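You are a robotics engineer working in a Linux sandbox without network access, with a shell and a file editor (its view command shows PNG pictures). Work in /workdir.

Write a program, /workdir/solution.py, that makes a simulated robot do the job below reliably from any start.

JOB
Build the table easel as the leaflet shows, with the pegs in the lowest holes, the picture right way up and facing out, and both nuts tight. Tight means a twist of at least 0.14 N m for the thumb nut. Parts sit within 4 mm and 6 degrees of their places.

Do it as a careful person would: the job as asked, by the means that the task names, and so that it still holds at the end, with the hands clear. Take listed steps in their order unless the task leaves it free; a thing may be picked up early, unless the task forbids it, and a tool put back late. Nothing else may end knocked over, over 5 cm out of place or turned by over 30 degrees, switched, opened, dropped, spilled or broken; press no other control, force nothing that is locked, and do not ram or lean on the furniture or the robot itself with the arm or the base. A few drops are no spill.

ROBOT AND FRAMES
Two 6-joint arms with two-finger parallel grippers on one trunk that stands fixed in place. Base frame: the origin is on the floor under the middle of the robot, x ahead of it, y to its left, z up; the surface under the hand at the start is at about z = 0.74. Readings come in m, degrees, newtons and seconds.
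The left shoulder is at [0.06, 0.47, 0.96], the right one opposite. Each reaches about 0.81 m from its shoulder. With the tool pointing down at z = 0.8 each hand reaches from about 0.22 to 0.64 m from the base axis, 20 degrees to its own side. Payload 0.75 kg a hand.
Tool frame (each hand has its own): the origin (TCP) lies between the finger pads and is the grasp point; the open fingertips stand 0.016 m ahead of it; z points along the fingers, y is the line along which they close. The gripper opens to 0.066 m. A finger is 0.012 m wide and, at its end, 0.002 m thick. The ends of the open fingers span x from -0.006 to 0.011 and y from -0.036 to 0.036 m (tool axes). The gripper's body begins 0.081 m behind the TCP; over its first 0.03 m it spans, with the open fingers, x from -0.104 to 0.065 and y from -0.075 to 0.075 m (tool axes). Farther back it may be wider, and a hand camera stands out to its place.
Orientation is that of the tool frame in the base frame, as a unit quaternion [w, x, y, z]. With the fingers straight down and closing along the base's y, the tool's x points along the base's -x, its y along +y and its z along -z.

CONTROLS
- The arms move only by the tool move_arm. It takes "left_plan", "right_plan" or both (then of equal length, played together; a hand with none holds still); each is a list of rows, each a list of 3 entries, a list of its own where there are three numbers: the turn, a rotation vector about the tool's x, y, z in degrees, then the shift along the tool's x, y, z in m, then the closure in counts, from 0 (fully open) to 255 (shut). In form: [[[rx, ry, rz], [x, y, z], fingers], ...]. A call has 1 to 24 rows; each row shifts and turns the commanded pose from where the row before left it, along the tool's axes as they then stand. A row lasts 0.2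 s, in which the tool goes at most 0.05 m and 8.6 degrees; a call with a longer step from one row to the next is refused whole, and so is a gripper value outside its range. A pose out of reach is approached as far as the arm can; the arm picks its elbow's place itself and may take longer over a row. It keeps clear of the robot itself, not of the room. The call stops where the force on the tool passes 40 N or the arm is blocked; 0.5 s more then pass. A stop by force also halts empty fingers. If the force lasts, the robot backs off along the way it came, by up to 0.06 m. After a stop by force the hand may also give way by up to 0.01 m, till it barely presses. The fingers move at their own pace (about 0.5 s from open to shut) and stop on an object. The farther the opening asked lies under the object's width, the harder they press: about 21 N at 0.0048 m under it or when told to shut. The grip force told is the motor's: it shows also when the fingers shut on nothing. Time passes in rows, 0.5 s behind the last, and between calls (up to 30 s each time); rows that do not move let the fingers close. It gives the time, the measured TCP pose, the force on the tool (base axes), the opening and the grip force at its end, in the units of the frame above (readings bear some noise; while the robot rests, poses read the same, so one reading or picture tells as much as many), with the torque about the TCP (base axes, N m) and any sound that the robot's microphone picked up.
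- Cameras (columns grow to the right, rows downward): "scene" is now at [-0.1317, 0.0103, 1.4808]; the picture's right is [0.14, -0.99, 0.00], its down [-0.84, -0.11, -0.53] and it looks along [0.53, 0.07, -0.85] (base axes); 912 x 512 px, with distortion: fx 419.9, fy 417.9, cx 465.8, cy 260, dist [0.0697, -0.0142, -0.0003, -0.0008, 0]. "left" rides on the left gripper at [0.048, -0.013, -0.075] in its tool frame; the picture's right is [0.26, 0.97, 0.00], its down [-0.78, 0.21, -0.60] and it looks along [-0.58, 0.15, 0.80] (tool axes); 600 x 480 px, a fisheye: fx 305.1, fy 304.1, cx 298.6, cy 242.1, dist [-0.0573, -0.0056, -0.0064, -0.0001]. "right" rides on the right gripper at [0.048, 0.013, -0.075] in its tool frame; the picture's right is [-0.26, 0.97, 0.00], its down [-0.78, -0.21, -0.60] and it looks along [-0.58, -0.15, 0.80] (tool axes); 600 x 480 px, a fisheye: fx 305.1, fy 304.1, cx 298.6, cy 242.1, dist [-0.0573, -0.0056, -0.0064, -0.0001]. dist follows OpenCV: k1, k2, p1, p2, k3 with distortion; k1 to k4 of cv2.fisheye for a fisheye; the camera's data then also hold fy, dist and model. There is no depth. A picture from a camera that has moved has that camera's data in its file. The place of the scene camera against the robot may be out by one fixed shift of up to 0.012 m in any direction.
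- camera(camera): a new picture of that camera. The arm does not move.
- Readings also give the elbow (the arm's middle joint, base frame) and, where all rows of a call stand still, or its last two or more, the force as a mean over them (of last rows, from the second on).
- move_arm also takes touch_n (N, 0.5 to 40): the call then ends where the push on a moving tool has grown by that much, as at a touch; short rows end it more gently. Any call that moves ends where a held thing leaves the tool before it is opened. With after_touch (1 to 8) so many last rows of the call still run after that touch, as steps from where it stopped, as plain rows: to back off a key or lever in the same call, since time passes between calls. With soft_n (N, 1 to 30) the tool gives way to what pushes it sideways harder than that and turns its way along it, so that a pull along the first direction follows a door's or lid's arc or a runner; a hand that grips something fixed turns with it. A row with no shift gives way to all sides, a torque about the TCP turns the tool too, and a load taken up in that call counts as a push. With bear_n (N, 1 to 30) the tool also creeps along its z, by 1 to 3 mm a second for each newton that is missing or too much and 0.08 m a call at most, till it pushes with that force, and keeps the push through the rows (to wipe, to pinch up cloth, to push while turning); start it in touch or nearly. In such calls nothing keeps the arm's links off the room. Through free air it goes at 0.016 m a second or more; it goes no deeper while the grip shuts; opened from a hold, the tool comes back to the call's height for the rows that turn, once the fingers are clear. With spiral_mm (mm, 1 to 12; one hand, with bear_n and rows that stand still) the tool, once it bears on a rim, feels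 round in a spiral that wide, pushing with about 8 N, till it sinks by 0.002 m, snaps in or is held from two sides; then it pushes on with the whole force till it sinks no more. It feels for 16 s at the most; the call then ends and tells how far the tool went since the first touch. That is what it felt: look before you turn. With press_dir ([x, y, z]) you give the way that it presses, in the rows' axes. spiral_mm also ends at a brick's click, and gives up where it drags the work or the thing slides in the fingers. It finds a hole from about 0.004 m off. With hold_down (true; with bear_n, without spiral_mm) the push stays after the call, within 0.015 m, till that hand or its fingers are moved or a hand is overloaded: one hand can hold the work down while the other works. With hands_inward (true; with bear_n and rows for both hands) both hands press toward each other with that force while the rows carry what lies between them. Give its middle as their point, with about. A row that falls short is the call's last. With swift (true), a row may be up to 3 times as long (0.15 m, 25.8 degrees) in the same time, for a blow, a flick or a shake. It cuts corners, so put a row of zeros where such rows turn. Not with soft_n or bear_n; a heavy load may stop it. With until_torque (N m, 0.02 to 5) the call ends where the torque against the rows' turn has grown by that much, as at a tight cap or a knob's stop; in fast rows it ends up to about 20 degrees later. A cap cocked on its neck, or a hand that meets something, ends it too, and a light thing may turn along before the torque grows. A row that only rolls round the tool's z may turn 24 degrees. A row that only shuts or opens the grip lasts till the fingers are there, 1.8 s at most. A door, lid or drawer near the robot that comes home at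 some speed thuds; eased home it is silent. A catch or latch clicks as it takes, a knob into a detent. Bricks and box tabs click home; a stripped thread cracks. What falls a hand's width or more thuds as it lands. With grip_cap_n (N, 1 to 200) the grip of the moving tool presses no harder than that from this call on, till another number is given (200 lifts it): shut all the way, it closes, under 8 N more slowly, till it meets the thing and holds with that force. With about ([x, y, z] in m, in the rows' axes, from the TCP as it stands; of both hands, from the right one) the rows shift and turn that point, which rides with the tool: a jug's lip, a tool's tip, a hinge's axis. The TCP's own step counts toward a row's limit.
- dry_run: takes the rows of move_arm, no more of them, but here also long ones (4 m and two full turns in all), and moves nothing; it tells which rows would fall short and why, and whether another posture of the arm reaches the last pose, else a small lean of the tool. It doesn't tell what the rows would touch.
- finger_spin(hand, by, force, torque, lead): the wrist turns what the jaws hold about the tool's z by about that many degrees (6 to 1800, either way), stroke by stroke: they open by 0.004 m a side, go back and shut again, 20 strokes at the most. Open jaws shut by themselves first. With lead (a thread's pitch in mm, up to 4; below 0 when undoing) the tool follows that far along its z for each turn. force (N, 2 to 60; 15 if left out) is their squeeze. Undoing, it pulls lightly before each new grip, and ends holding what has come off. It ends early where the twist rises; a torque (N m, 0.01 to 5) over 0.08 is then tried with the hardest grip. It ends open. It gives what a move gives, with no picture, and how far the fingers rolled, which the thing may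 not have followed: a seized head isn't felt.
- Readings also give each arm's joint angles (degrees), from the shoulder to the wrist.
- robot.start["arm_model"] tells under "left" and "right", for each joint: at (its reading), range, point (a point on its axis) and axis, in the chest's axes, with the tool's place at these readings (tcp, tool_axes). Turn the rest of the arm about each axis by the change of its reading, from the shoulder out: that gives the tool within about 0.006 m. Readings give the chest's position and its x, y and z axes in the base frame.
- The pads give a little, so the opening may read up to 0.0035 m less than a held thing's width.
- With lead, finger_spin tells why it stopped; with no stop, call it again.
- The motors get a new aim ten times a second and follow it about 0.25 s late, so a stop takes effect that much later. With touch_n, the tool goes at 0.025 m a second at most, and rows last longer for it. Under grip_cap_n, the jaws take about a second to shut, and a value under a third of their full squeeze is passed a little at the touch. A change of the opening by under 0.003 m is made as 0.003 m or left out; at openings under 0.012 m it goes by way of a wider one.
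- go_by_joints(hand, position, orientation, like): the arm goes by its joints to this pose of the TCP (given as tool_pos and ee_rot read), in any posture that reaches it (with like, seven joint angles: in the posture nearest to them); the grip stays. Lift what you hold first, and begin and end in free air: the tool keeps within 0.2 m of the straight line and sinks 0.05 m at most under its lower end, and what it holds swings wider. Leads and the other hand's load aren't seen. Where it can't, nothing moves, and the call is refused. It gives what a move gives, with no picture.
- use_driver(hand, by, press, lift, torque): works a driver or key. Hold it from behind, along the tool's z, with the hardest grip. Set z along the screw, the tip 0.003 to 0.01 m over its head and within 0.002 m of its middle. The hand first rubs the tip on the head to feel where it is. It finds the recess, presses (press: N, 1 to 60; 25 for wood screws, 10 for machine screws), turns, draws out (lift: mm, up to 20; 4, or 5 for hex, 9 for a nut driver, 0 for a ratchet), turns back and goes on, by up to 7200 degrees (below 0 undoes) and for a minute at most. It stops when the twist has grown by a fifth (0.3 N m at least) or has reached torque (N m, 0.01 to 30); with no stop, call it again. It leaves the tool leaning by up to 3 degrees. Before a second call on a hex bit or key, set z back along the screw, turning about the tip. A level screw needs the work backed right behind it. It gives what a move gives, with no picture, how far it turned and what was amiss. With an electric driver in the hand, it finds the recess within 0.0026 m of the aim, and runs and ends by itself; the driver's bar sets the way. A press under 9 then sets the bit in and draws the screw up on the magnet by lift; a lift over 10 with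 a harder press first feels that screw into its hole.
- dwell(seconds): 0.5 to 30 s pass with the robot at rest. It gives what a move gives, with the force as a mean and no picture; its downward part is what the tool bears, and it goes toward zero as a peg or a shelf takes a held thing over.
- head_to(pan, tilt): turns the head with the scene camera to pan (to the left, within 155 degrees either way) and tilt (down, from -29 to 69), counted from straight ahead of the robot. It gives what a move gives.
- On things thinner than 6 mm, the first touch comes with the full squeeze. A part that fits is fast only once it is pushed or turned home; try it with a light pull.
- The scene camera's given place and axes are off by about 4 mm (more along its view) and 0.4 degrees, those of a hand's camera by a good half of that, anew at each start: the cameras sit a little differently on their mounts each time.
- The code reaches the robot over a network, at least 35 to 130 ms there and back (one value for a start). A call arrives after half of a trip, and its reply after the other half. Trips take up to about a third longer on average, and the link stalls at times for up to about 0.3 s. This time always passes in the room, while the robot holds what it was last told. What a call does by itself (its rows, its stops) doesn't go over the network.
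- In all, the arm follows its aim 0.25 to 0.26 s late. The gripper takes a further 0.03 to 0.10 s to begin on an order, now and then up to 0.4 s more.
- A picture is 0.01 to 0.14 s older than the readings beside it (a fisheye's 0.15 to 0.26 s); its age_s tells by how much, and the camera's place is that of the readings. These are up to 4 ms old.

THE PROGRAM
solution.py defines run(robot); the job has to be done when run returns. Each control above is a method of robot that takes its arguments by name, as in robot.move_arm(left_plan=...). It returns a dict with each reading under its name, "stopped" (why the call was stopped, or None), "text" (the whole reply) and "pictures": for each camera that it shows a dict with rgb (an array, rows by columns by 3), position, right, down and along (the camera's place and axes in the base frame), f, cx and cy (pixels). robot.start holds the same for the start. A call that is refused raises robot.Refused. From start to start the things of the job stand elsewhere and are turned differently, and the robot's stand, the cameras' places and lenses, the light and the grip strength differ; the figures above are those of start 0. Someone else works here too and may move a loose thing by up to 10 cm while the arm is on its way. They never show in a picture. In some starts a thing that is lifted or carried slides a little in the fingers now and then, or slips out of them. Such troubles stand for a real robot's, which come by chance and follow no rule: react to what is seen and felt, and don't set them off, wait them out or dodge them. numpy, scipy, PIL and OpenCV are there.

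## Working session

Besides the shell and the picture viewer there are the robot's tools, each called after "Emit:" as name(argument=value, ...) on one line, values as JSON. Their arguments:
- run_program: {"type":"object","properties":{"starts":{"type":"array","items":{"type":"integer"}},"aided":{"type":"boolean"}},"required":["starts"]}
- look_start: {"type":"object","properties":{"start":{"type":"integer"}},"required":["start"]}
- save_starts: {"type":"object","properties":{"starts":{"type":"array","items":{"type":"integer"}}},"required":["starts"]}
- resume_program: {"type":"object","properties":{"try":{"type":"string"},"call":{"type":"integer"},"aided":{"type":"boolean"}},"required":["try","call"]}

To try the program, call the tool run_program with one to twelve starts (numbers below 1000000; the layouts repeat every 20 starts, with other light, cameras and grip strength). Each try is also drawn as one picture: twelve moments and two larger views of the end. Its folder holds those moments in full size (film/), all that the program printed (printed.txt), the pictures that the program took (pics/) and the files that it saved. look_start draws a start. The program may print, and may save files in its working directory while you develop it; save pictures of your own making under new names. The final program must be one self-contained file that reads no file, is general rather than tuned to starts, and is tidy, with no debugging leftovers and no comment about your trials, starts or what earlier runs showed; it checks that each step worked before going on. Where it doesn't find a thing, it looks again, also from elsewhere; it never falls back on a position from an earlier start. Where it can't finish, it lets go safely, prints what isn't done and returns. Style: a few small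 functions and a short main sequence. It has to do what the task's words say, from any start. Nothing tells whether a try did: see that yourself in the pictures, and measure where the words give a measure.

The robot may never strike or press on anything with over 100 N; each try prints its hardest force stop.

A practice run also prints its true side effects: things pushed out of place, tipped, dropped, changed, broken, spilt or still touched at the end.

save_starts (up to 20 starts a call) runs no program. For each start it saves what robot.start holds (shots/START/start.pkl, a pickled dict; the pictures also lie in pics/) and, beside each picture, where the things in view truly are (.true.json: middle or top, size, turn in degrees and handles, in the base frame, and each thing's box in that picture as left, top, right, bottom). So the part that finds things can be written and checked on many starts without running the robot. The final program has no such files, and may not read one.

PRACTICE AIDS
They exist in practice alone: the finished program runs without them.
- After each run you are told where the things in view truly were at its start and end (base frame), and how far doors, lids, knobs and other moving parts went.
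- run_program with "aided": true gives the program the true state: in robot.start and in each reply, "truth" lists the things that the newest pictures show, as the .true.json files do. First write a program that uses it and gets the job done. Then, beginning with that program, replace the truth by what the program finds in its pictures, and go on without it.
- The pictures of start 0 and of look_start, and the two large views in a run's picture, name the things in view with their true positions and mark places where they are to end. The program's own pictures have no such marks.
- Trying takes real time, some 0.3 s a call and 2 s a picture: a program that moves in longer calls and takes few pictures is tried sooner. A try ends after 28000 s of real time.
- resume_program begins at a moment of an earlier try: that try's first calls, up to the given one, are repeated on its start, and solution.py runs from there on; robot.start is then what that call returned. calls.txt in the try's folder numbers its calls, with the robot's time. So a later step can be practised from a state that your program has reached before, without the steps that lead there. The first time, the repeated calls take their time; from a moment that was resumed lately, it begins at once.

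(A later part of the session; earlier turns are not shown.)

View /workdir/v/a.png

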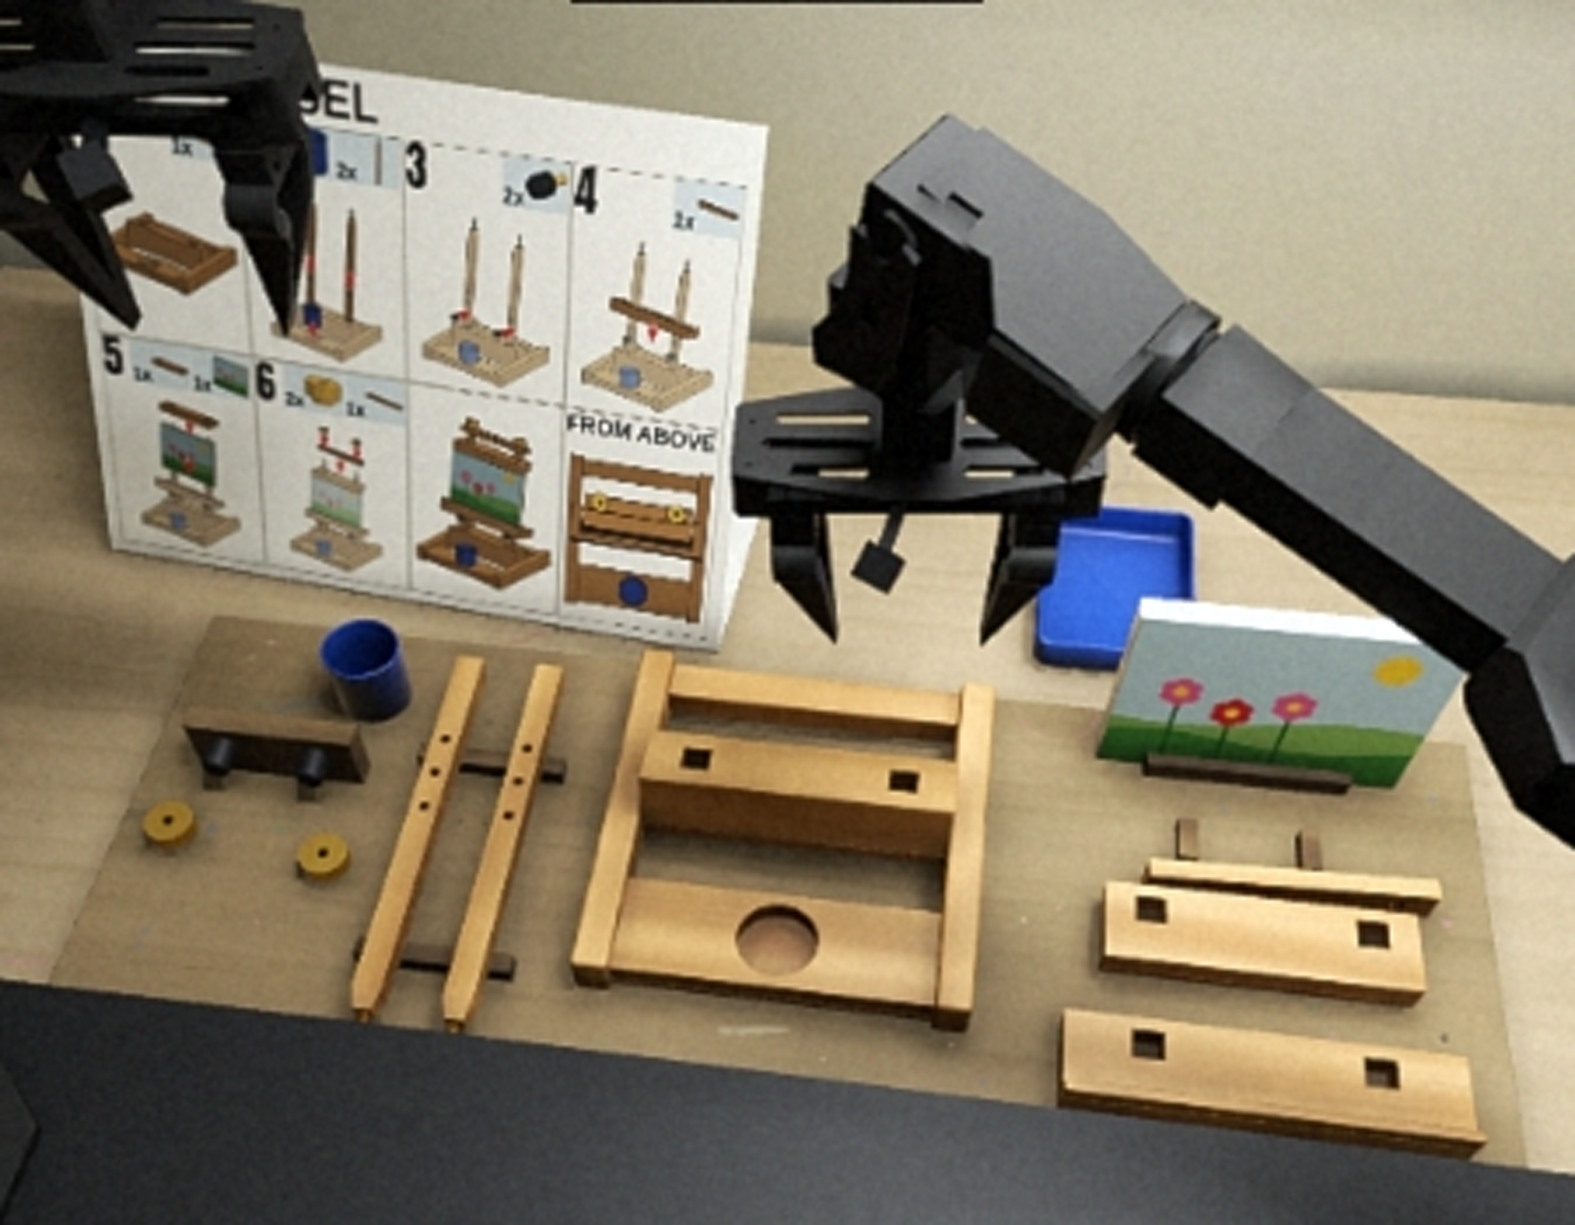

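View /workdir/v/all0.png

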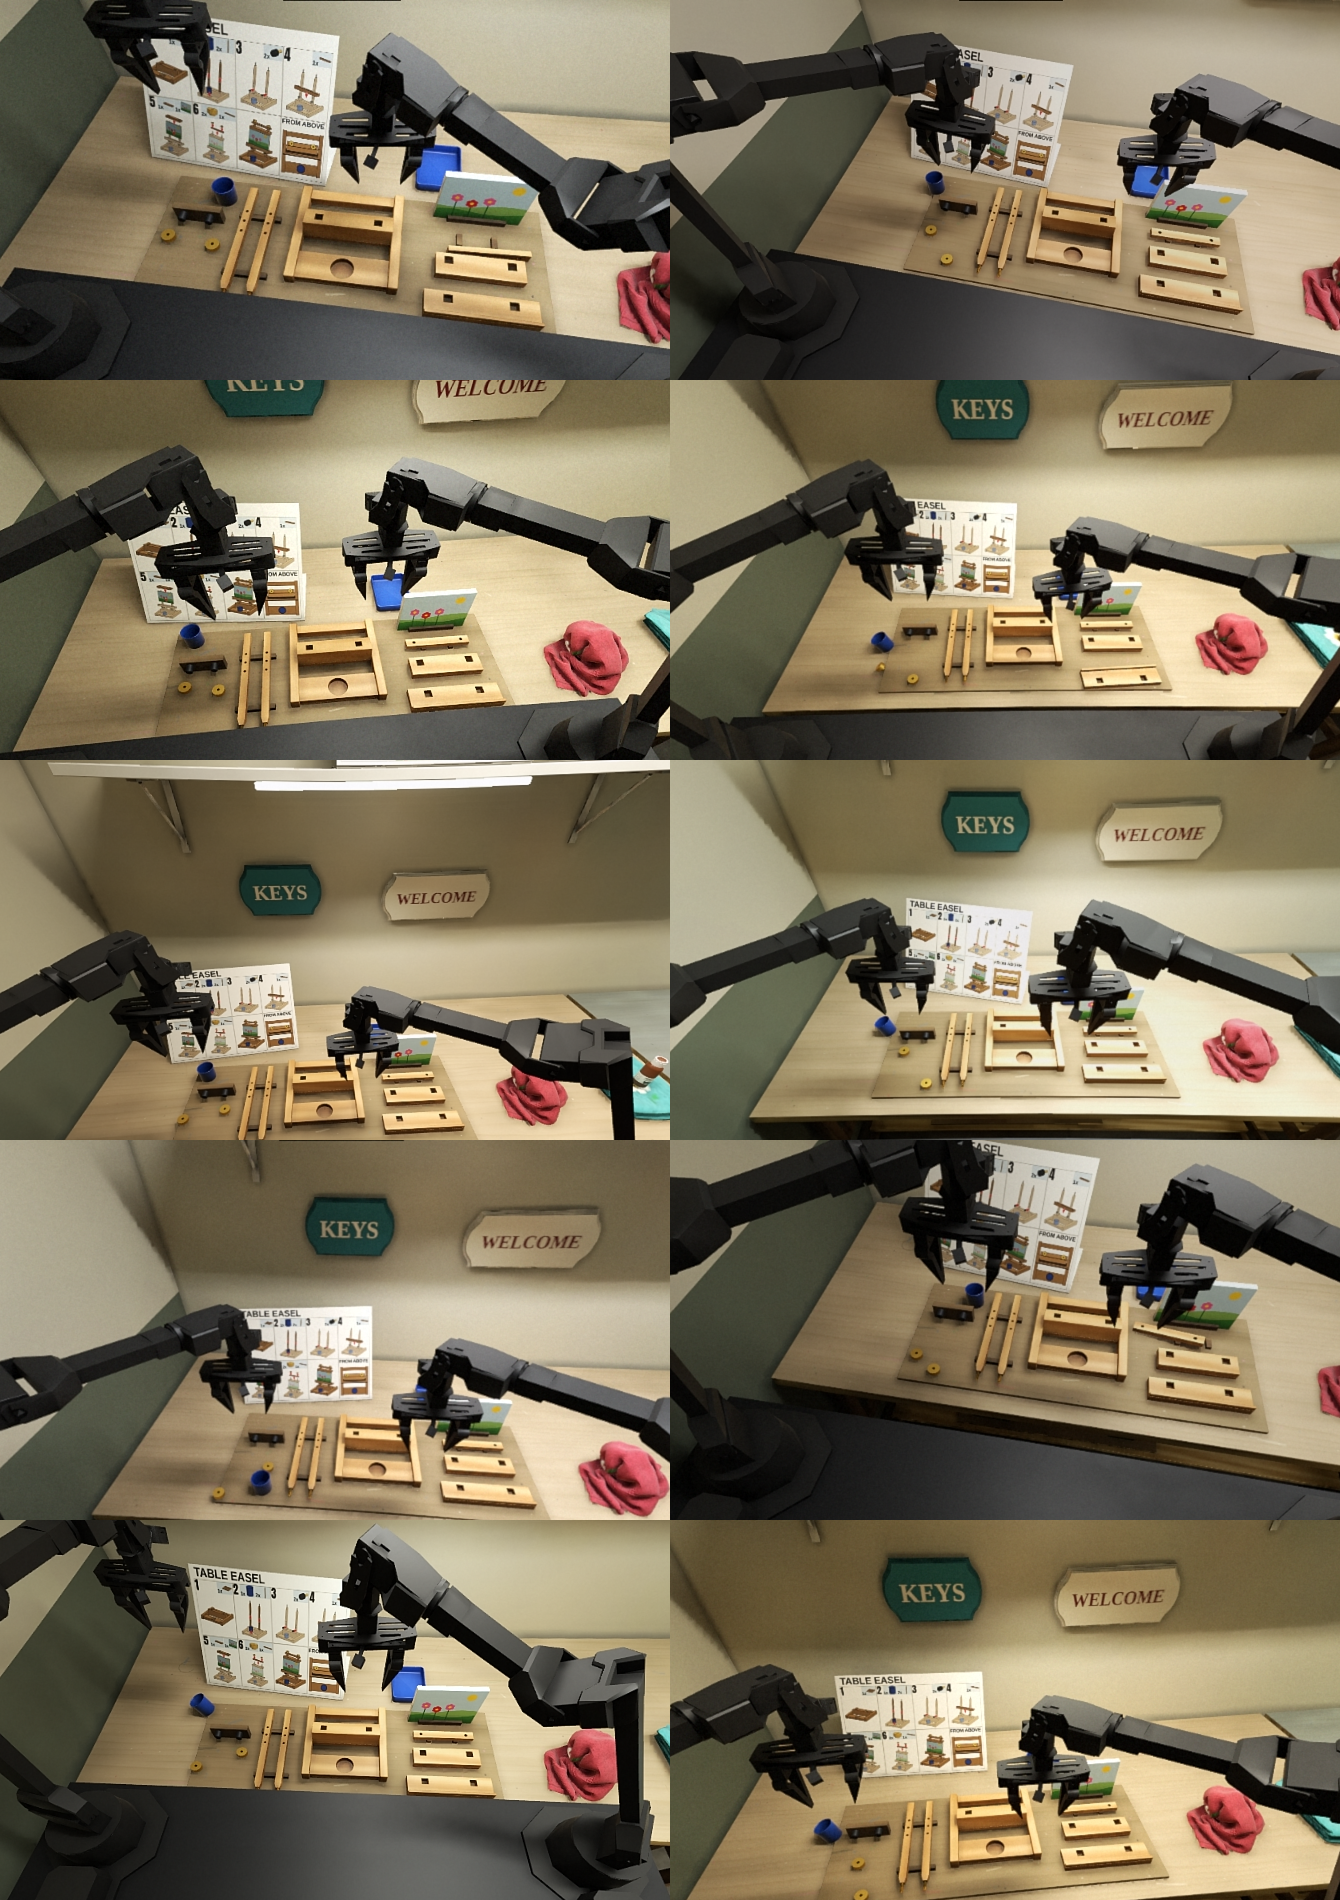

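View /workdir/v/all1.png

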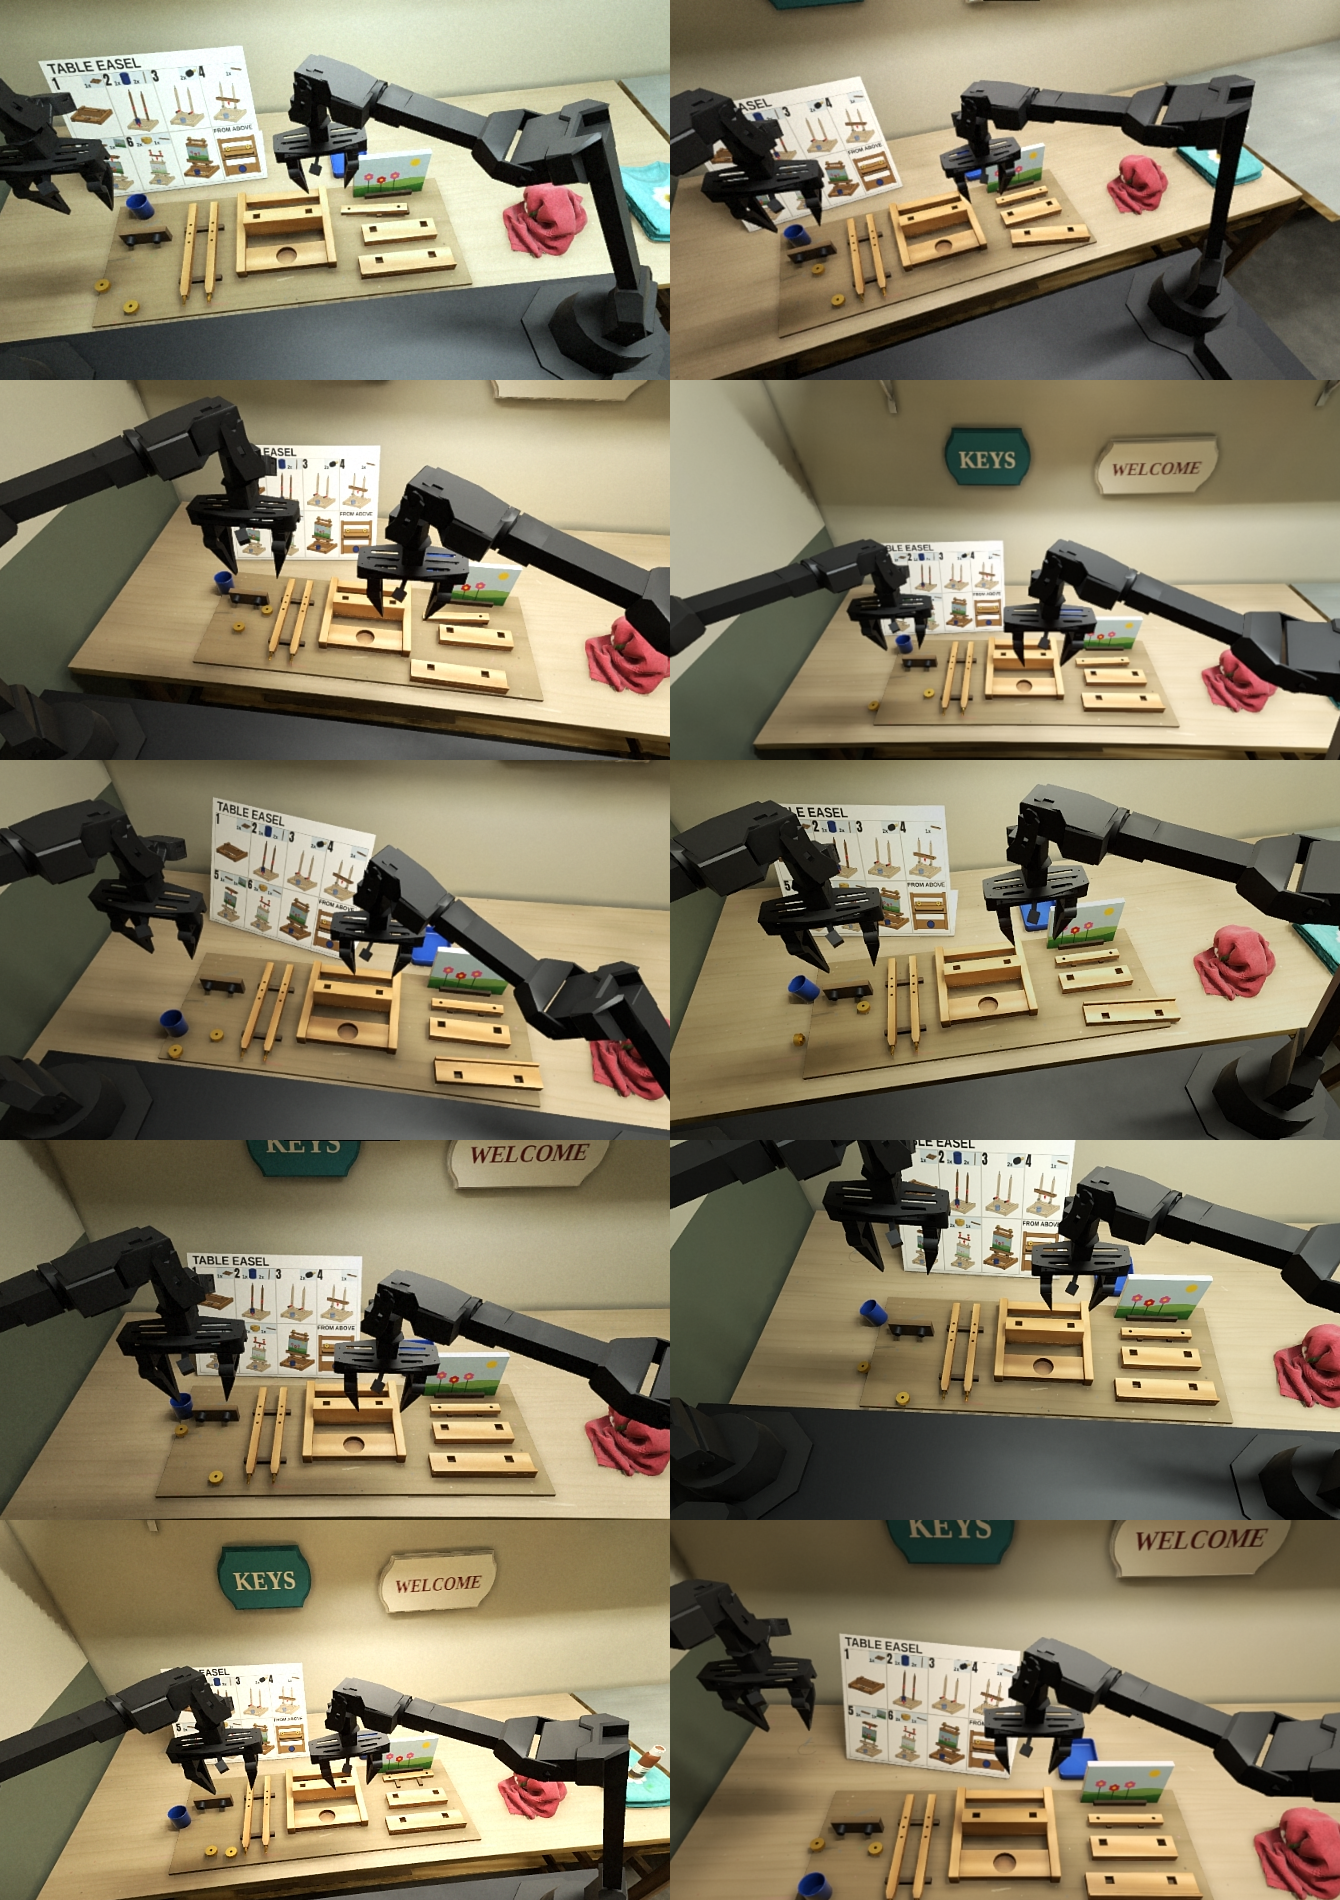

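```bash
cd /workdir; for n in "dipper" "clamp" "canvas ledge" "easel base" "head rail" "upright" "flower" "peg" "nut" "leaflet"; do echo $n; awk -v n="$n" '/^==/{s=$2} index($0,n){sub(/\[[^\[]*\] *$/,""); print s,$0}' layouts.txt | sed 's/   */ /g' | awk '{k=$0; sub(/^[0-9]+ /,"",k); a[k]=a[k] " " $1} END{for(k in a) print "  ",k,"  <-",a[k]}'; done
```

```text
dipper
   blue dipper pot [0.085, 0.393, 0.772] -16.0 0    <-  12
   blue dipper pot [0.132, 0.411, 0.769] -144.0 22    <-  8
   blue dipper pot [-0.116, 0.29, 0.772] 79.0 0    <-  6
   blue dipper pot [0.128, 0.351, 0.772] 24.0 0    <-  2
   blue dipper pot [0.106, 0.276, 0.772] 108.0 0    <-  0
   blue dipper pot [0.064, 0.414, 0.769] -30.0 19    <-  15
   blue dipper pot [0.107, 0.346, 0.772] 81.0 0    <-  11
   blue dipper pot [-0.004, 0.396, 0.772] -131.0 0    <-  18
   blue dipper pot [-0.004, 0.417, 0.768] -60.0 16    <-  3
   blue dipper pot [0.084, 0.412, 0.769] 143.0 21    <-  17
   blue dipper pot [0.052, 0.413, 0.769] 85.0 19    <-  9
   blue dipper pot [-0.085, 0.382, 0.772] -80.0 0    <-  14
   blue dipper pot [-0.104, 0.355, 0.772] -100.0 0    <-  19
   blue dipper pot [0.074, 0.417, 0.768] 116.0 16    <-  5
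   blue dipper pot [0.064, 0.394, 0.772] 102.0 0    <-  16
   blue dipper pot [0.116, 0.362, 0.772] 139.0 0    <-  4
   blue dipper pot [0.105, 0.397, 0.772] -179.0 0    <-  1
   blue dipper pot [0.114, 0.377, 0.772] -50.0 0    <-  13
   blue dipper pot [0.13, 0.337, 0.772] 41.0 0    <-  10
   blue dipper pot [0.106, 0.274, 0.772] 82.0 0    <-  7
clamp
   canvas clamp bar [-0.012, -0.265, 0.762] -90.0 0    <-  0 1 2 3 4 5 6 7 8 9 10 11 12 13 14 15 16 17 18 19
canvas ledge
   canvas ledge [-0.108, -0.297, 0.761] 94.0 0    <-  14
   canvas ledge [-0.096, -0.265, 0.761] -90.0 0    <-  0 1 2 4 5 6 7 8 9 10 13 16 17 18 19
   canvas ledge [-0.104, -0.282, 0.761] -104.0 0    <-  11
   canvas ledge [-0.116, -0.318, 0.761] 84.0 0    <-  15
   canvas ledge [-0.128, -0.217, 0.761] -92.0 0    <-  12
   canvas ledge [-0.127, -0.263, 0.761] 93.0 0    <-  3
easel base
   easel base [0.03, 0.0, 0.776] -90.0 0    <-  0 1 2 3 4 5 6 7 8 9 10 11 12 13 14 15 16 17 18 19
head rail
   easel head rail [0.068, -0.206, 0.762] 76.0 5    <-  7
   easel head rail [0.049, -0.222, 0.764] 90.0 6    <-  12
   easel head rail [0.03, -0.285, 0.76] 92.0 90    <-  0
   easel head rail [0.063, -0.218, 0.763] 81.0 6    <-  10
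   easel head rail [0.06, -0.265, 0.764] -90.0 0    <-  1 2 3 4 5 6 8 9 11 14 15 16 17 19
   easel head rail [0.05, -0.243, 0.764] -88.0 0    <-  13
   easel head rail [0.087, -0.27, 0.755] 92.0 0    <-  18
upright
   easel upright [-0.011, 0.215, 0.769] -90.0 90    <-  0 1 2 3 4 5 6 7 8 9 10 11 12 13 14 15 16 17 18 19
   easel upright [-0.011, 0.165, 0.769] -90.0 90    <-  0 1 2 3 4 5 6 7 8 9 10 11 12 13 14 15 16 17 18 19
flower
   flower canvas [0.125, -0.265, 0.812] -90.0 0    <-  0 1 2 3 4 5 6 7 8 9 10 11 12 13 14 15 16 17 18 19
peg
   ledge peg [0.039, 0.343, 0.777] -90.0 94    <-  0 1 2 3 4 5 6 7 8 9 10 11 12 13 14 15 16 17 18 19
   ledge peg [0.039, 0.287, 0.777] -90.0 94    <-  0 1 2 3 4 5 6 7 8 9 10 11 12 13 14 15 16 17 18 19
nut
   thumb nut [-0.069, 0.268, 0.756] 83.0 0    <-  13
   thumb nut [-0.14, 0.302, 0.756] -56.0 0    <-  9
   thumb nut [-0.062, 0.409, 0.749] -73.0 14    <-  17
   thumb nut [-0.003, 0.282, 0.756] 89.0 0    <-  15
   thumb nut [-0.081, 0.41, 0.751] 43.0 42    <-  3
   thumb nut [-0.066, 0.414, 0.753] 175.0 90    <-  15
   thumb nut [-0.014, 0.364, 0.756] 87.0 0    <-  0
   thumb nut [-0.009, 0.268, 0.756] -33.0 0    <-  19
   thumb nut [-0.018, 0.281, 0.756] 63.0 0    <-  4
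   thumb nut [-0.051, 0.317, 0.756] 31.0 0    <-  12
   thumb nut [-0.056, 0.289, 0.756] -18.0 0    <-  6
   thumb nut [-0.128, 0.309, 0.756] 78.0 0    <-  3
   thumb nut [-0.013, 0.352, 0.756] 162.0 0    <-  2
   thumb nut [-0.128, 0.262, 0.756] 100.0 0    <-  5
   thumb nut [-0.04, 0.387, 0.756] 0.0 0    <-  4
   thumb nut [-0.028, 0.275, 0.756] 127.0 0    <-  2
   thumb nut [-0.125, 0.284, 0.756] 100.0 0    <-  16
   thumb nut [-0.104, 0.412, 0.749] 35.0 12    <-  13
   thumb nut [0.014, 0.261, 0.756] 141.0 0    <-  12
   thumb nut [-0.016, 0.276, 0.756] -116.0 0    <-  8
   thumb nut [-0.116, 0.269, 0.756] -52.0 0    <-  11
   thumb nut [-0.066, 0.384, 0.756] -69.0 0    <-  8
   thumb nut [-0.017, 0.344, 0.756] -156.0 0    <-  5
   thumb nut [-0.044, 0.364, 0.756] -112.0 0    <-  1
   thumb nut [-0.116, 0.302, 0.756] 60.0 0    <-  18
   thumb nut [-0.143, 0.304, 0.756] -114.0 0    <-  17
   thumb nut [-0.094, 0.287, 0.756] -81.0 0    <-  14
   thumb nut [-0.072, 0.39, 0.756] -170.0 0    <-  10
   thumb nut [-0.094, 0.37, 0.756] 148.0 0    <-  7
   thumb nut [-0.12, 0.299, 0.756] 131.0 0    <-  1
   thumb nut [0.003, 0.39, 0.756] 84.0 0    <-  19
   thumb nut [-0.127, 0.252, 0.756] 83.0 0    <-  18
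   thumb nut [-0.008, 0.308, 0.756] -157.0 0    <-  11
   thumb nut [-0.13, 0.319, 0.756] -147.0 0    <-  7
   thumb nut [-0.143, 0.392, 0.756] -175.0 0    <-  6
   thumb nut [-0.024, 0.269, 0.756] 177.0 0    <-  0
   thumb nut [0.002, 0.386, 0.756] 146.0 0    <-  16
   thumb nut [-0.145, 0.361, 0.756] 117.0 0    <-  14
   thumb nut [-0.131, 0.323, 0.756] 131.0 0    <-  10
   thumb nut [-0.051, 0.325, 0.756] -124.0 0    <-  9
leaflet
   easel leaflet [0.29, 0.271, 0.873] -95.0 0    <-  0
   easel leaflet [0.312, 0.213, 0.873] -96.0 0    <-  8
   easel leaflet [0.329, 0.18, 0.873] -100.0 0    <-  19
   easel leaflet [0.305, 0.254, 0.873] -87.0 0    <-  10
   easel leaflet [0.293, 0.295, 0.873] -95.0 0    <-  1
```

```bash
cd /workdir; mkdir -p dev
cat > dev/base.py <<'EOF'
import numpy as np, cv2, pickle, time
from scipy.spatial.transform import Rotation as Rot
def pose(R=np.eye(3), p=(0,0,0)):
    T=np.eye(4); T[:3,:3]=R; T[:3,3]=p; return T
def rot(v): return cv2.Rodrigues(np.radians(np.asarray(v,float)))[0]
def rvec(R): return np.degrees(Rot.from_matrix(R).as_rotvec())
inv=np.linalg.inv
def tool(r,h):
    w,x,y,z=r[h+'_ee_rot']; return pose(Rot.from_quat([x,y,z,w]).as_matrix(), r[h+'_tool_pos'])
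def unit(v): v=np.asarray(v,float); return v/np.linalg.norm(v)
def fk(m,q):
    T=np.eye(4)
    for i in range(7):
        R=rot(np.array(m['axis'][i])*(q[i]-m['at'][i])); p=np.array(m['point'][i])
        T=T@pose(R,p-R@p)
    return pose(p=(0,0,0.96))@T@pose(np.array(m['tool_axes']).T,m['tcp'])
def rows_to(A,B,g,step=0.04,ang=7):
    n=max(1,int(np.ceil(max(np.linalg.norm(B[:3,3]-A[:3,3])/step,np.linalg.norm(rvec(A[:3,:3].T@B[:3,:3]))/ang))))
    w=rvec(A[:3,:3].T@B[:3,:3]); out=[]; P=A
    for i in range(1,n+1):
        N=pose(A[:3,:3]@rot(w*i/n),A[:3,3]+(B[:3,3]-A[:3,3])*i/n); D=inv(P)@N
        out.append([rvec(D[:3,:3]).tolist(),D[:3,3].tolist(),g]); P=N
    return out
DOWN=np.diag([-1.,1,-1])
def ori(yaw=0,pitch=0,roll=0):
    "fingers down, leaned forward by pitch toward heading yaw, then rolled"
    return rot([0,0,yaw])@rot([0,-pitch,0])@DOWN@rot([0,0,roll])
CAMR={'left':np.array([[0.26,0.97,0],[-0.78,0.21,-0.6],[-0.58,0.15,0.8]]).T,'right':np.array([[-0.26,0.97,0],[-0.78,-0.21,-0.6],[-0.58,-0.15,0.8]]).T}
CAMP={'left':np.array([0.048,-0.013,-0.075]),'right':np.array([0.048,0.013,-0.075])}
def campose(p): return pose(np.array([p['right'],p['down'],p['along']]).T,p['position'])
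EOF
cat > dev/x1.py <<'EOF'
def run(robot):
    r=robot.start
    print(r.get('truth'))
    cmd={h:tool(r,h) for h in('left','right')}
    log=[]
    def go(h,T,g=0):
        rows=rows_to(cmd[h],T,g)
        for i in range(0,len(rows),24):
            t=time.time()
            r=robot.move_arm(**{h+'_plan':rows[i:i+24]})
        cmd[h]=T
        M=tool(r,h)
        print(h,'err',np.round((M[:3,3]-T[:3,3])*1000,1),np.round(rvec(M[:3,:3]@T[:3,:3].T),1),r[h+'_contact_force'],r['stopped'],r['t'],list(r['pictures']),r[h+'_joint angles'])
        return r
    def shot(c):
        r=robot.camera(camera=c); log.append(r); return r
    r=go('right',pose(ori(0,0),(0.35,-0.3,1.0)))
    print(r['text'])
    r=go('left',pose(ori(0,40),(0.42,0.33,0.98)))
    r=shot('left'); print(r['text']); print(r.keys())
    for y in (0.42,0.31,0.2):
        for z in (0.96,0.86):
            go('left',pose(ori(0,45),(0.50,y,z))); shot('left')
    go('left',pose(ori(0,0),(0.35,0.45,1.0)))
    shot('scene')
    pickle.dump(log,open('log.pkl','wb'))
EOF
cat dev/base.py dev/x1.py > solution.py
```

```text
(no output)
```

Emit:
run_program(starts=[0], aided=true)

```text
start 0: the program ran to its end; ended at 16 s after 17 calls; force stops 0; side effects: none; picture: runs/003_start0/film.png
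truly, at the start (base frame, m): easel upright middle [0.328, 0.215, 0.769], turned -90.0 degrees; ledge peg middle [0.378, 0.393, 0.777], turned -90.0 degrees; easel upright middle [0.328, 0.265, 0.769], turned -90.0 degrees; ledge peg middle [0.378, 0.337, 0.777], turned -90.0 degrees; canvas ledge middle [0.243, -0.215, 0.761], turned -90.0 degrees; flower canvas middle [0.464, -0.215, 0.812], turned -90.0 degrees; canvas clamp bar middle [0.327, -0.215, 0.762], turned -90.0 degrees; easel head rail middle [0.369, -0.235, 0.76], turned 92.0 degrees; blue dipper pot middle [0.445, 0.326, 0.772], turned 108.0 degrees; thumb nut middle [0.315, 0.319, 0.756], turned 177.0 degrees; thumb nut middle [0.325, 0.414, 0.756], turned 87.0 degrees; easel base middle [0.369, 0.05, 0.776], turned -90.0 degrees; easel work board middle [0.339, 0.05, 0.764], turned -90.0 degrees; easel leaflet middle [0.629, 0.321, 0.873], turned -95.0 degrees; blue tray middle [0.599, -0.135, 0.752], turned -90.0 degrees
truly, at the end (base frame, m): easel upright middle [0.328, 0.215, 0.769], turned -90.0 degrees; ledge peg middle [0.378, 0.393, 0.777], turned -90.0 degrees; easel upright middle [0.328, 0.265, 0.769], turned -90.0 degrees; ledge peg middle [0.378, 0.337, 0.777], turned -90.0 degrees; canvas ledge middle [0.243, -0.215, 0.761], turned -90.0 degrees; flower canvas middle [0.464, -0.215, 0.812], turned -90.0 degrees; canvas clamp bar middle [0.327, -0.215, 0.762], turned -90.0 degrees; easel head rail middle [0.369, -0.235, 0.76], turned 92.0 degrees; blue dipper pot middle [0.445, 0.326, 0.772], turned 108.0 degrees; thumb nut middle [0.315, 0.319, 0.756], turned 177.0 degrees; thumb nut middle [0.325, 0.414, 0.756], turned 87.0 degrees; easel leaflet middle [0.629, 0.321, 0.873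], turned -95.0 degrees; painted red t-shirt middle [0.327, -0.566, 0.772], its own corners (two of the hem, then the upper outer ends) [[0.248, -0.57, 0.741], [0.32, -0.562, 0.741], [0.376, -0.664, 0.741], [0.272, -0.489, 0.741]], the middle of its top edge [0.411, -0.588, 0.745], 21% lying open; blue tray middle [0.599, -0.135, 0.752], turned -90.0 degrees; easel base middle [0.369, 0.05, 0.776], turned -90.0 degrees; easel work board middle [0.339, 0.05, 0.764], turned -90.0 degrees
': [0.749, 0.764]}, {'name': 'easel base', 'centre': [0.369, 0.05, 0.776], 'size': [0.22, 0.23, 0.054], 'yaw': -90.0, 'tilt': 0, 'foot_top_z': [0.749, 0.803]}, {'name': 'easel work board', 'centre': [0.339, 0.05, 0.764], 'size': [0.8, 0.32, 0.049], 'yaw': -90.0, 'tilt': 0, 'foot_top_z': [0.74, 0.789]}, {'name': 'easel leaflet', 'centre': [0.629, 0.321, 0.873], 'size': [0.42, 0.193, 0.265], 'yaw': -95.0, 'tilt': 0, 'foot_top_z': [0.74, 1.005]}, {'name': 'blue tray', 'centre': [0.599, -0.135, 0.752], 'size': [0.1, 0.13, 0.025], 'yaw': -90.0, 'tilt': 0, 'foot_top_z': [0.74, 0.765]}]
right err [ 2.7  4.  -5.6] [ 0.2  0.9 -0.1] [6.8, 4.6, 2.6] None 2.2 [] [30.4, -1.8, 0.0, 104.8, 0.7, 77.7, 30.2]
t: 2.2
left_tool_pos: [0.391, 0.3163, 1.0801]
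left_ee_rot: [-0.004, 0.0, 1.0, 0.003]
left_contact_force: [-0.6, 0.7, 0.7]
left_wrist_torque: [-0.02, 0.08, 0.02]
left_grip_width: 0.0661
left_grip_force: 0.0
left_joint angles: [25.0, 1.6, 0.0, 84.3, 0.0, 94.8, 24.9]
left_elbow: [0.1219, 0.441, 1.258]
right_tool_pos: [0.3527, -0.296, 0.9944]
right_ee_rot: [-0.008, 0.001, 1.0, 0.002]
right_contact_force: [6.8, 4.6, 2.6]
right_wrist_torque: [-0.14, 0.21, -0.03]
right_grip_width: 0.0661
right_grip_force: 0.1
right_joint angles: [30.4, -1.8, 0.0, 104.8, 0.7, 77.7, 30.2]
right_elbow: [0.1031, -0.4449, 1.2622]
right joints allow a turn about the tool's z of: [140.0, -200.0]
chest position: [-0.0001, 0.0, 0.9598]
chest axes: [[1.0, 0.0, 0.0], [0.0, 1.0, 0.0], [0.0, 0.0, 1.0]]
head pan, tilt: [7.8, 57.9]
left err [ 2.5  1.2 -4.6] [0.2 0.8 0.8] [7.5, -3.7, -0.2] None 4.1 [] [30.7, -9.8, 0.0, 126.6, -36.2, 34.1, 56.6]
taken
dict_keys(['stopped', 'text', 'taken', 'truth', 'pictures'])
left err [-3.7  0.6  0.8] [-0.3  0.5  0. ] [-8.0, 1.2, -0.1] None 5.7 [] [9.3, -2.6, 0.0, 124.7, -24.9, 15.1, 30.9]
left err [ 3.1 -3.2  6.6] [-0.8 -0.5  0.4] [1.5, 0.8, 2.5] None 7.5 [] [9.9, 11.6, 0.0, 130.0, -135.0, 9.5, 143.2]
left err [ -0.9   2.6 -11.6] [0.7 1.3 0.2] [0.1, -0.5, -4.9] None 9.3 [] [28.0, 5.4, 0.0, 117.0, -49.3, 26.2, 67.0]
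left err [ 5.1 -1.3 10.6] [-0.7 -0.9  0.8] [1.1, -0.7, 3.0] None 10.7 [] [28.2, 16.1, 0.0, 121.7, -90.0, 19.9, 111.5]
left err [  0.7   2.3 -12.1] [0.9 0.7 0.2] [-1.5, 1.6, -3.4] None 12.3 [] [41.9, 16.0, 0.0, 102.0, -50.5, 38.2, 76.1]
left err [3.  0.2 9.1] [-0.4 -0.8  0.7] [0.9, -1.3, 2.7] None 13.7 [] [42.1, 24.7, 0.0, 106.9, -70.5, 30.8, 100.6]
left err [ 1.1 -0.5 -8. ] [-0.6  0.9 -0.1] [0.9, -0.7, -4.6] None 16.3 [] [3.7, -10.4, 0.0, 114.7, 0.5, 76.6, 3.4]
```

```bash
cd /workdir; ls -R runs/003_start0; cat runs/003_start0/calls.txt | cut -c1-200; python3 -c "
import cv2,numpy as np,glob
fs=sorted(glob.glob('runs/003_start0/pics/*left.png'))
print(fs)
ims=[cv2.imread(f)[::-1,::-1] for f in fs][-6:]
cv2.imwrite('v/a.png',np.vstack([np.hstack(ims[0::2]),np.hstack(ims[1::2])]))
"
```

```text
runs/003_start0:
calls.txt
film
film.png
log.pkl
pics
printed.txt
solution.py

runs/003_start0/film:
00_0s.png
01_0s.png
02_6s.png
03_6s.png
04_11s.png
05_11s.png
06_16s.png
07_16s.png
08_16s.png
09_16s.png
10_16s.png
11_16s.png

runs/003_start0/pics:
000_left.json
000_left.png
000_right.json
000_right.png
000_scene.json
000_scene.png
003_left.json
003_left.png
006_left.json
006_left.png
008_left.json
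008_left.png
010_left.json
010_left.png
012_left.json
012_left.png
015_left.json
015_left.png
017_left.json
017_left.png
020_scene.json
020_scene.png
1 2.2 s move_arm
2 4.1 s move_arm
3 4.2 s camera
4 5.7 s move_arm
5 5.9 s camera
6 7.5 s move_arm
7 7.7 s camera
8 9.3 s move_arm
9 9.4 s camera
10 10.7 s move_arm
11 10.8 s camera
12 12.3 s move_arm
13 12.4 s camera
14 13.7 s move_arm
15 13.8 s camera
16 16.3 s move_arm
17 16.4 s camera
['runs/003_start0/pics/000_left.png', 'runs/003_start0/pics/003_left.png', 'runs/003_start0/pics/006_left.png', 'runs/003_start0/pics/008_left.png', 'runs/003_start0/pics/010_left.png', 'runs/003_start0/pics/012_left.png', 'runs/003_start0/pics/015_left.png', 'runs/003_start0/pics/017_left.png']
```

View /workdir/v/a.png

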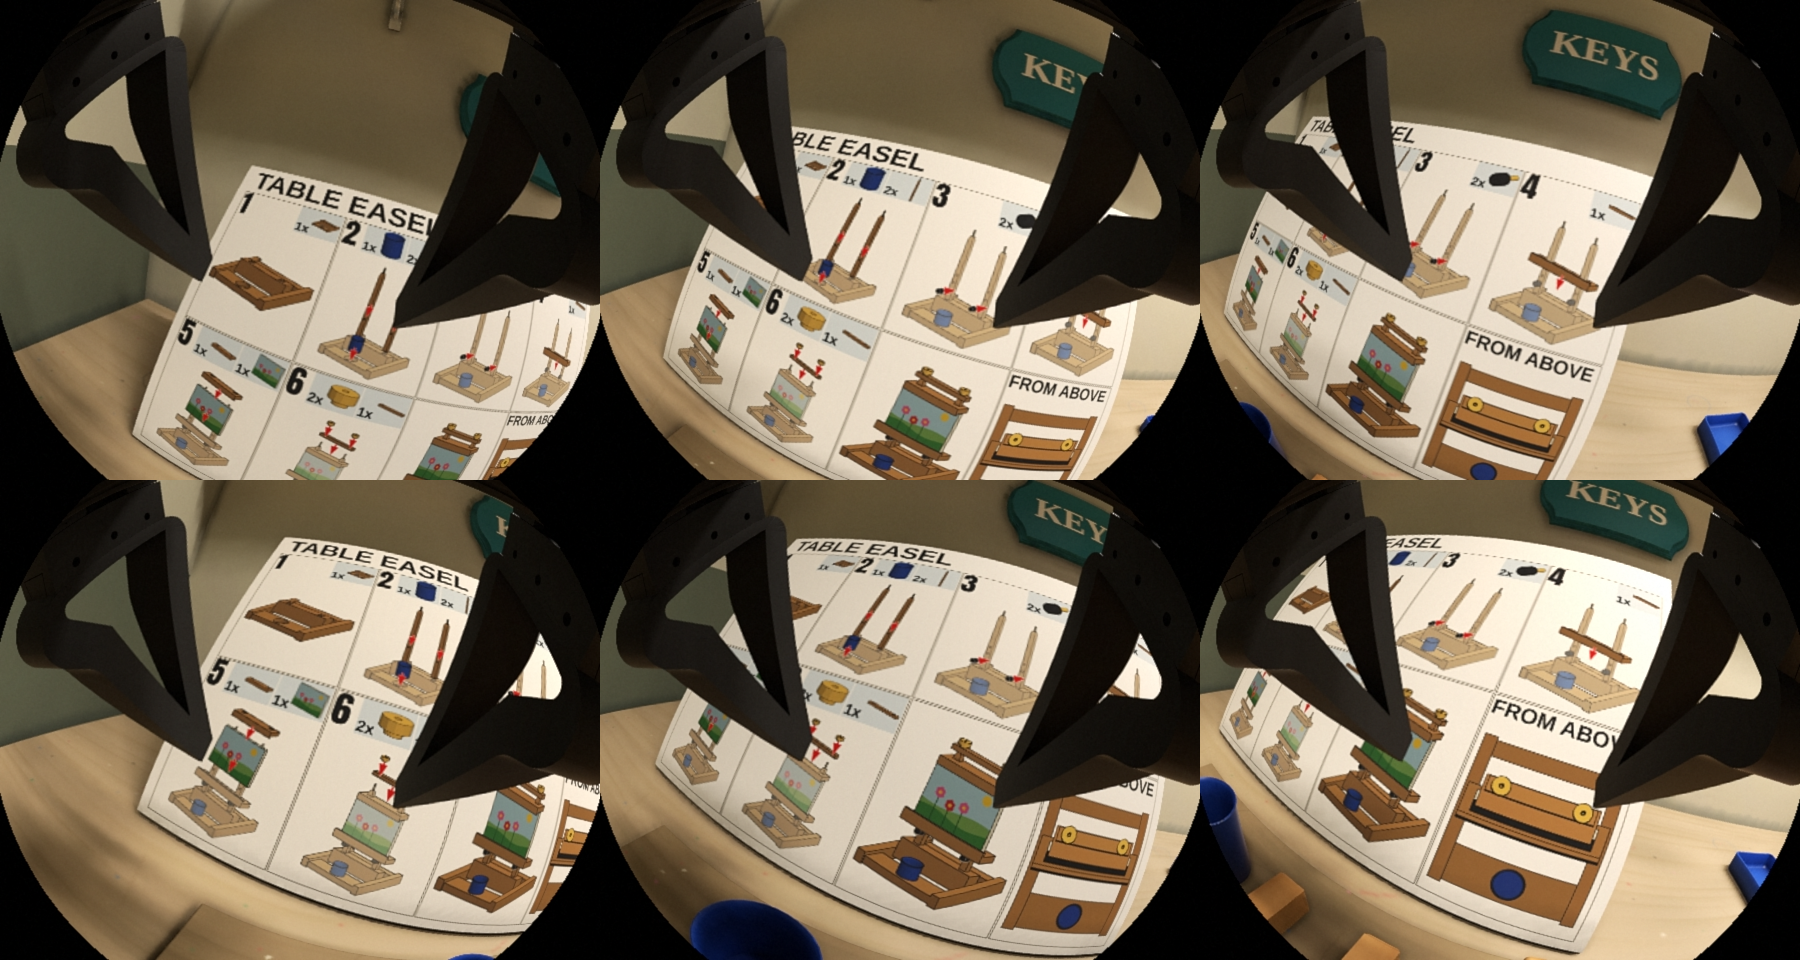

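View /workdir/runs/003_start0/film.png

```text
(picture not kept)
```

```bash
cd /workdir; cat > dev/tools.py <<'EOF'
import numpy as np, cv2, json, glob, pickle, sys
sys.path.insert(0,'/workdir/dev')
def loadpic(f):
    d=json.load(open(f.replace('.png','.json'))); d['rgb']=cv2.imread(f)[:,:,::-1].copy(); return d
def proj(p,X):
    X=np.asarray(X,float); d=np.array(p['dist'])
    if p['model']=='fisheye':
        r=np.hypot(X[...,0],X[...,1])+1e-12; t=np.arctan2(r,X[...,2])
        s=t*(1+d[0]*t**2+d[1]*t**4+d[2]*t**6+d[3]*t**8)/r
        u,v=X[...,0]*s,X[...,1]*s
    else:
        x,y=X[...,0]/X[...,2],X[...,1]/X[...,2]; r2=x*x+y*y; k=1+d[0]*r2+d[1]*r2**2+d[4]*r2**3
        u=x*k+2*d[2]*x*y+d[3]*(r2+2*x*x); v=y*k+d[2]*(r2+2*y*y)+2*d[3]*x*y
    return np.stack([p['f']*u+p['cx'],p['fy']*v+p['cy']],-1)
def view(p,target,half,size=700,up=(0,0,1)):
    "pinhole view toward a world point"
    C=np.array([p['right'],p['down'],p['along']]).T
    z=np.array(target)-p['position']; D=np.linalg.norm(z); z/=D
    x=np.cross(z,up); x/=np.linalg.norm(x); y=np.cross(z,x)
    a=np.linspace(-half/D,half/D,size); U,V=np.meshgrid(a,a)
    W=U[...,None]*x+V[...,None]*y+z
    m=proj(p,W@C).astype(np.float32)
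    return cv2.remap(p['rgb'][:,:,::-1],m[...,0],m[...,1],cv2.INTER_CUBIC)
def grid(ims,n):
    h=max(i.shape[0] for i in ims); w=max(i.shape[1] for i in ims)
    ims=[cv2.copyMakeBorder(i,0,h-i.shape[0],0,w-i.shape[1],cv2.BORDER_CONSTANT) for i in ims]
    while len(ims)%n: ims.append(np.zeros_like(ims[0]))
    return np.vstack([np.hstack(ims[i:i+n]) for i in range(0,len(ims),n)])
EOF
python3 -c "
import sys; sys.path.insert(0,'dev')
from tools import *
a=loadpic('runs/003_start0/pics/012_left.png'); b=loadpic('runs/003_start0/pics/017_left.png')
def crop(p,x,y,w,h,s): return cv2.resize(p['rgb'][::-1,::-1,::-1][y:y+h,x:x+w],None,fx=s,fy=s,interpolation=cv2.INTER_CUBIC)
cv2.imwrite('v/a.png',grid([crop(a,230,230,200,220,4),crop(b,210,230,200,220,4)],2))
"
```

```text
(no output)
```

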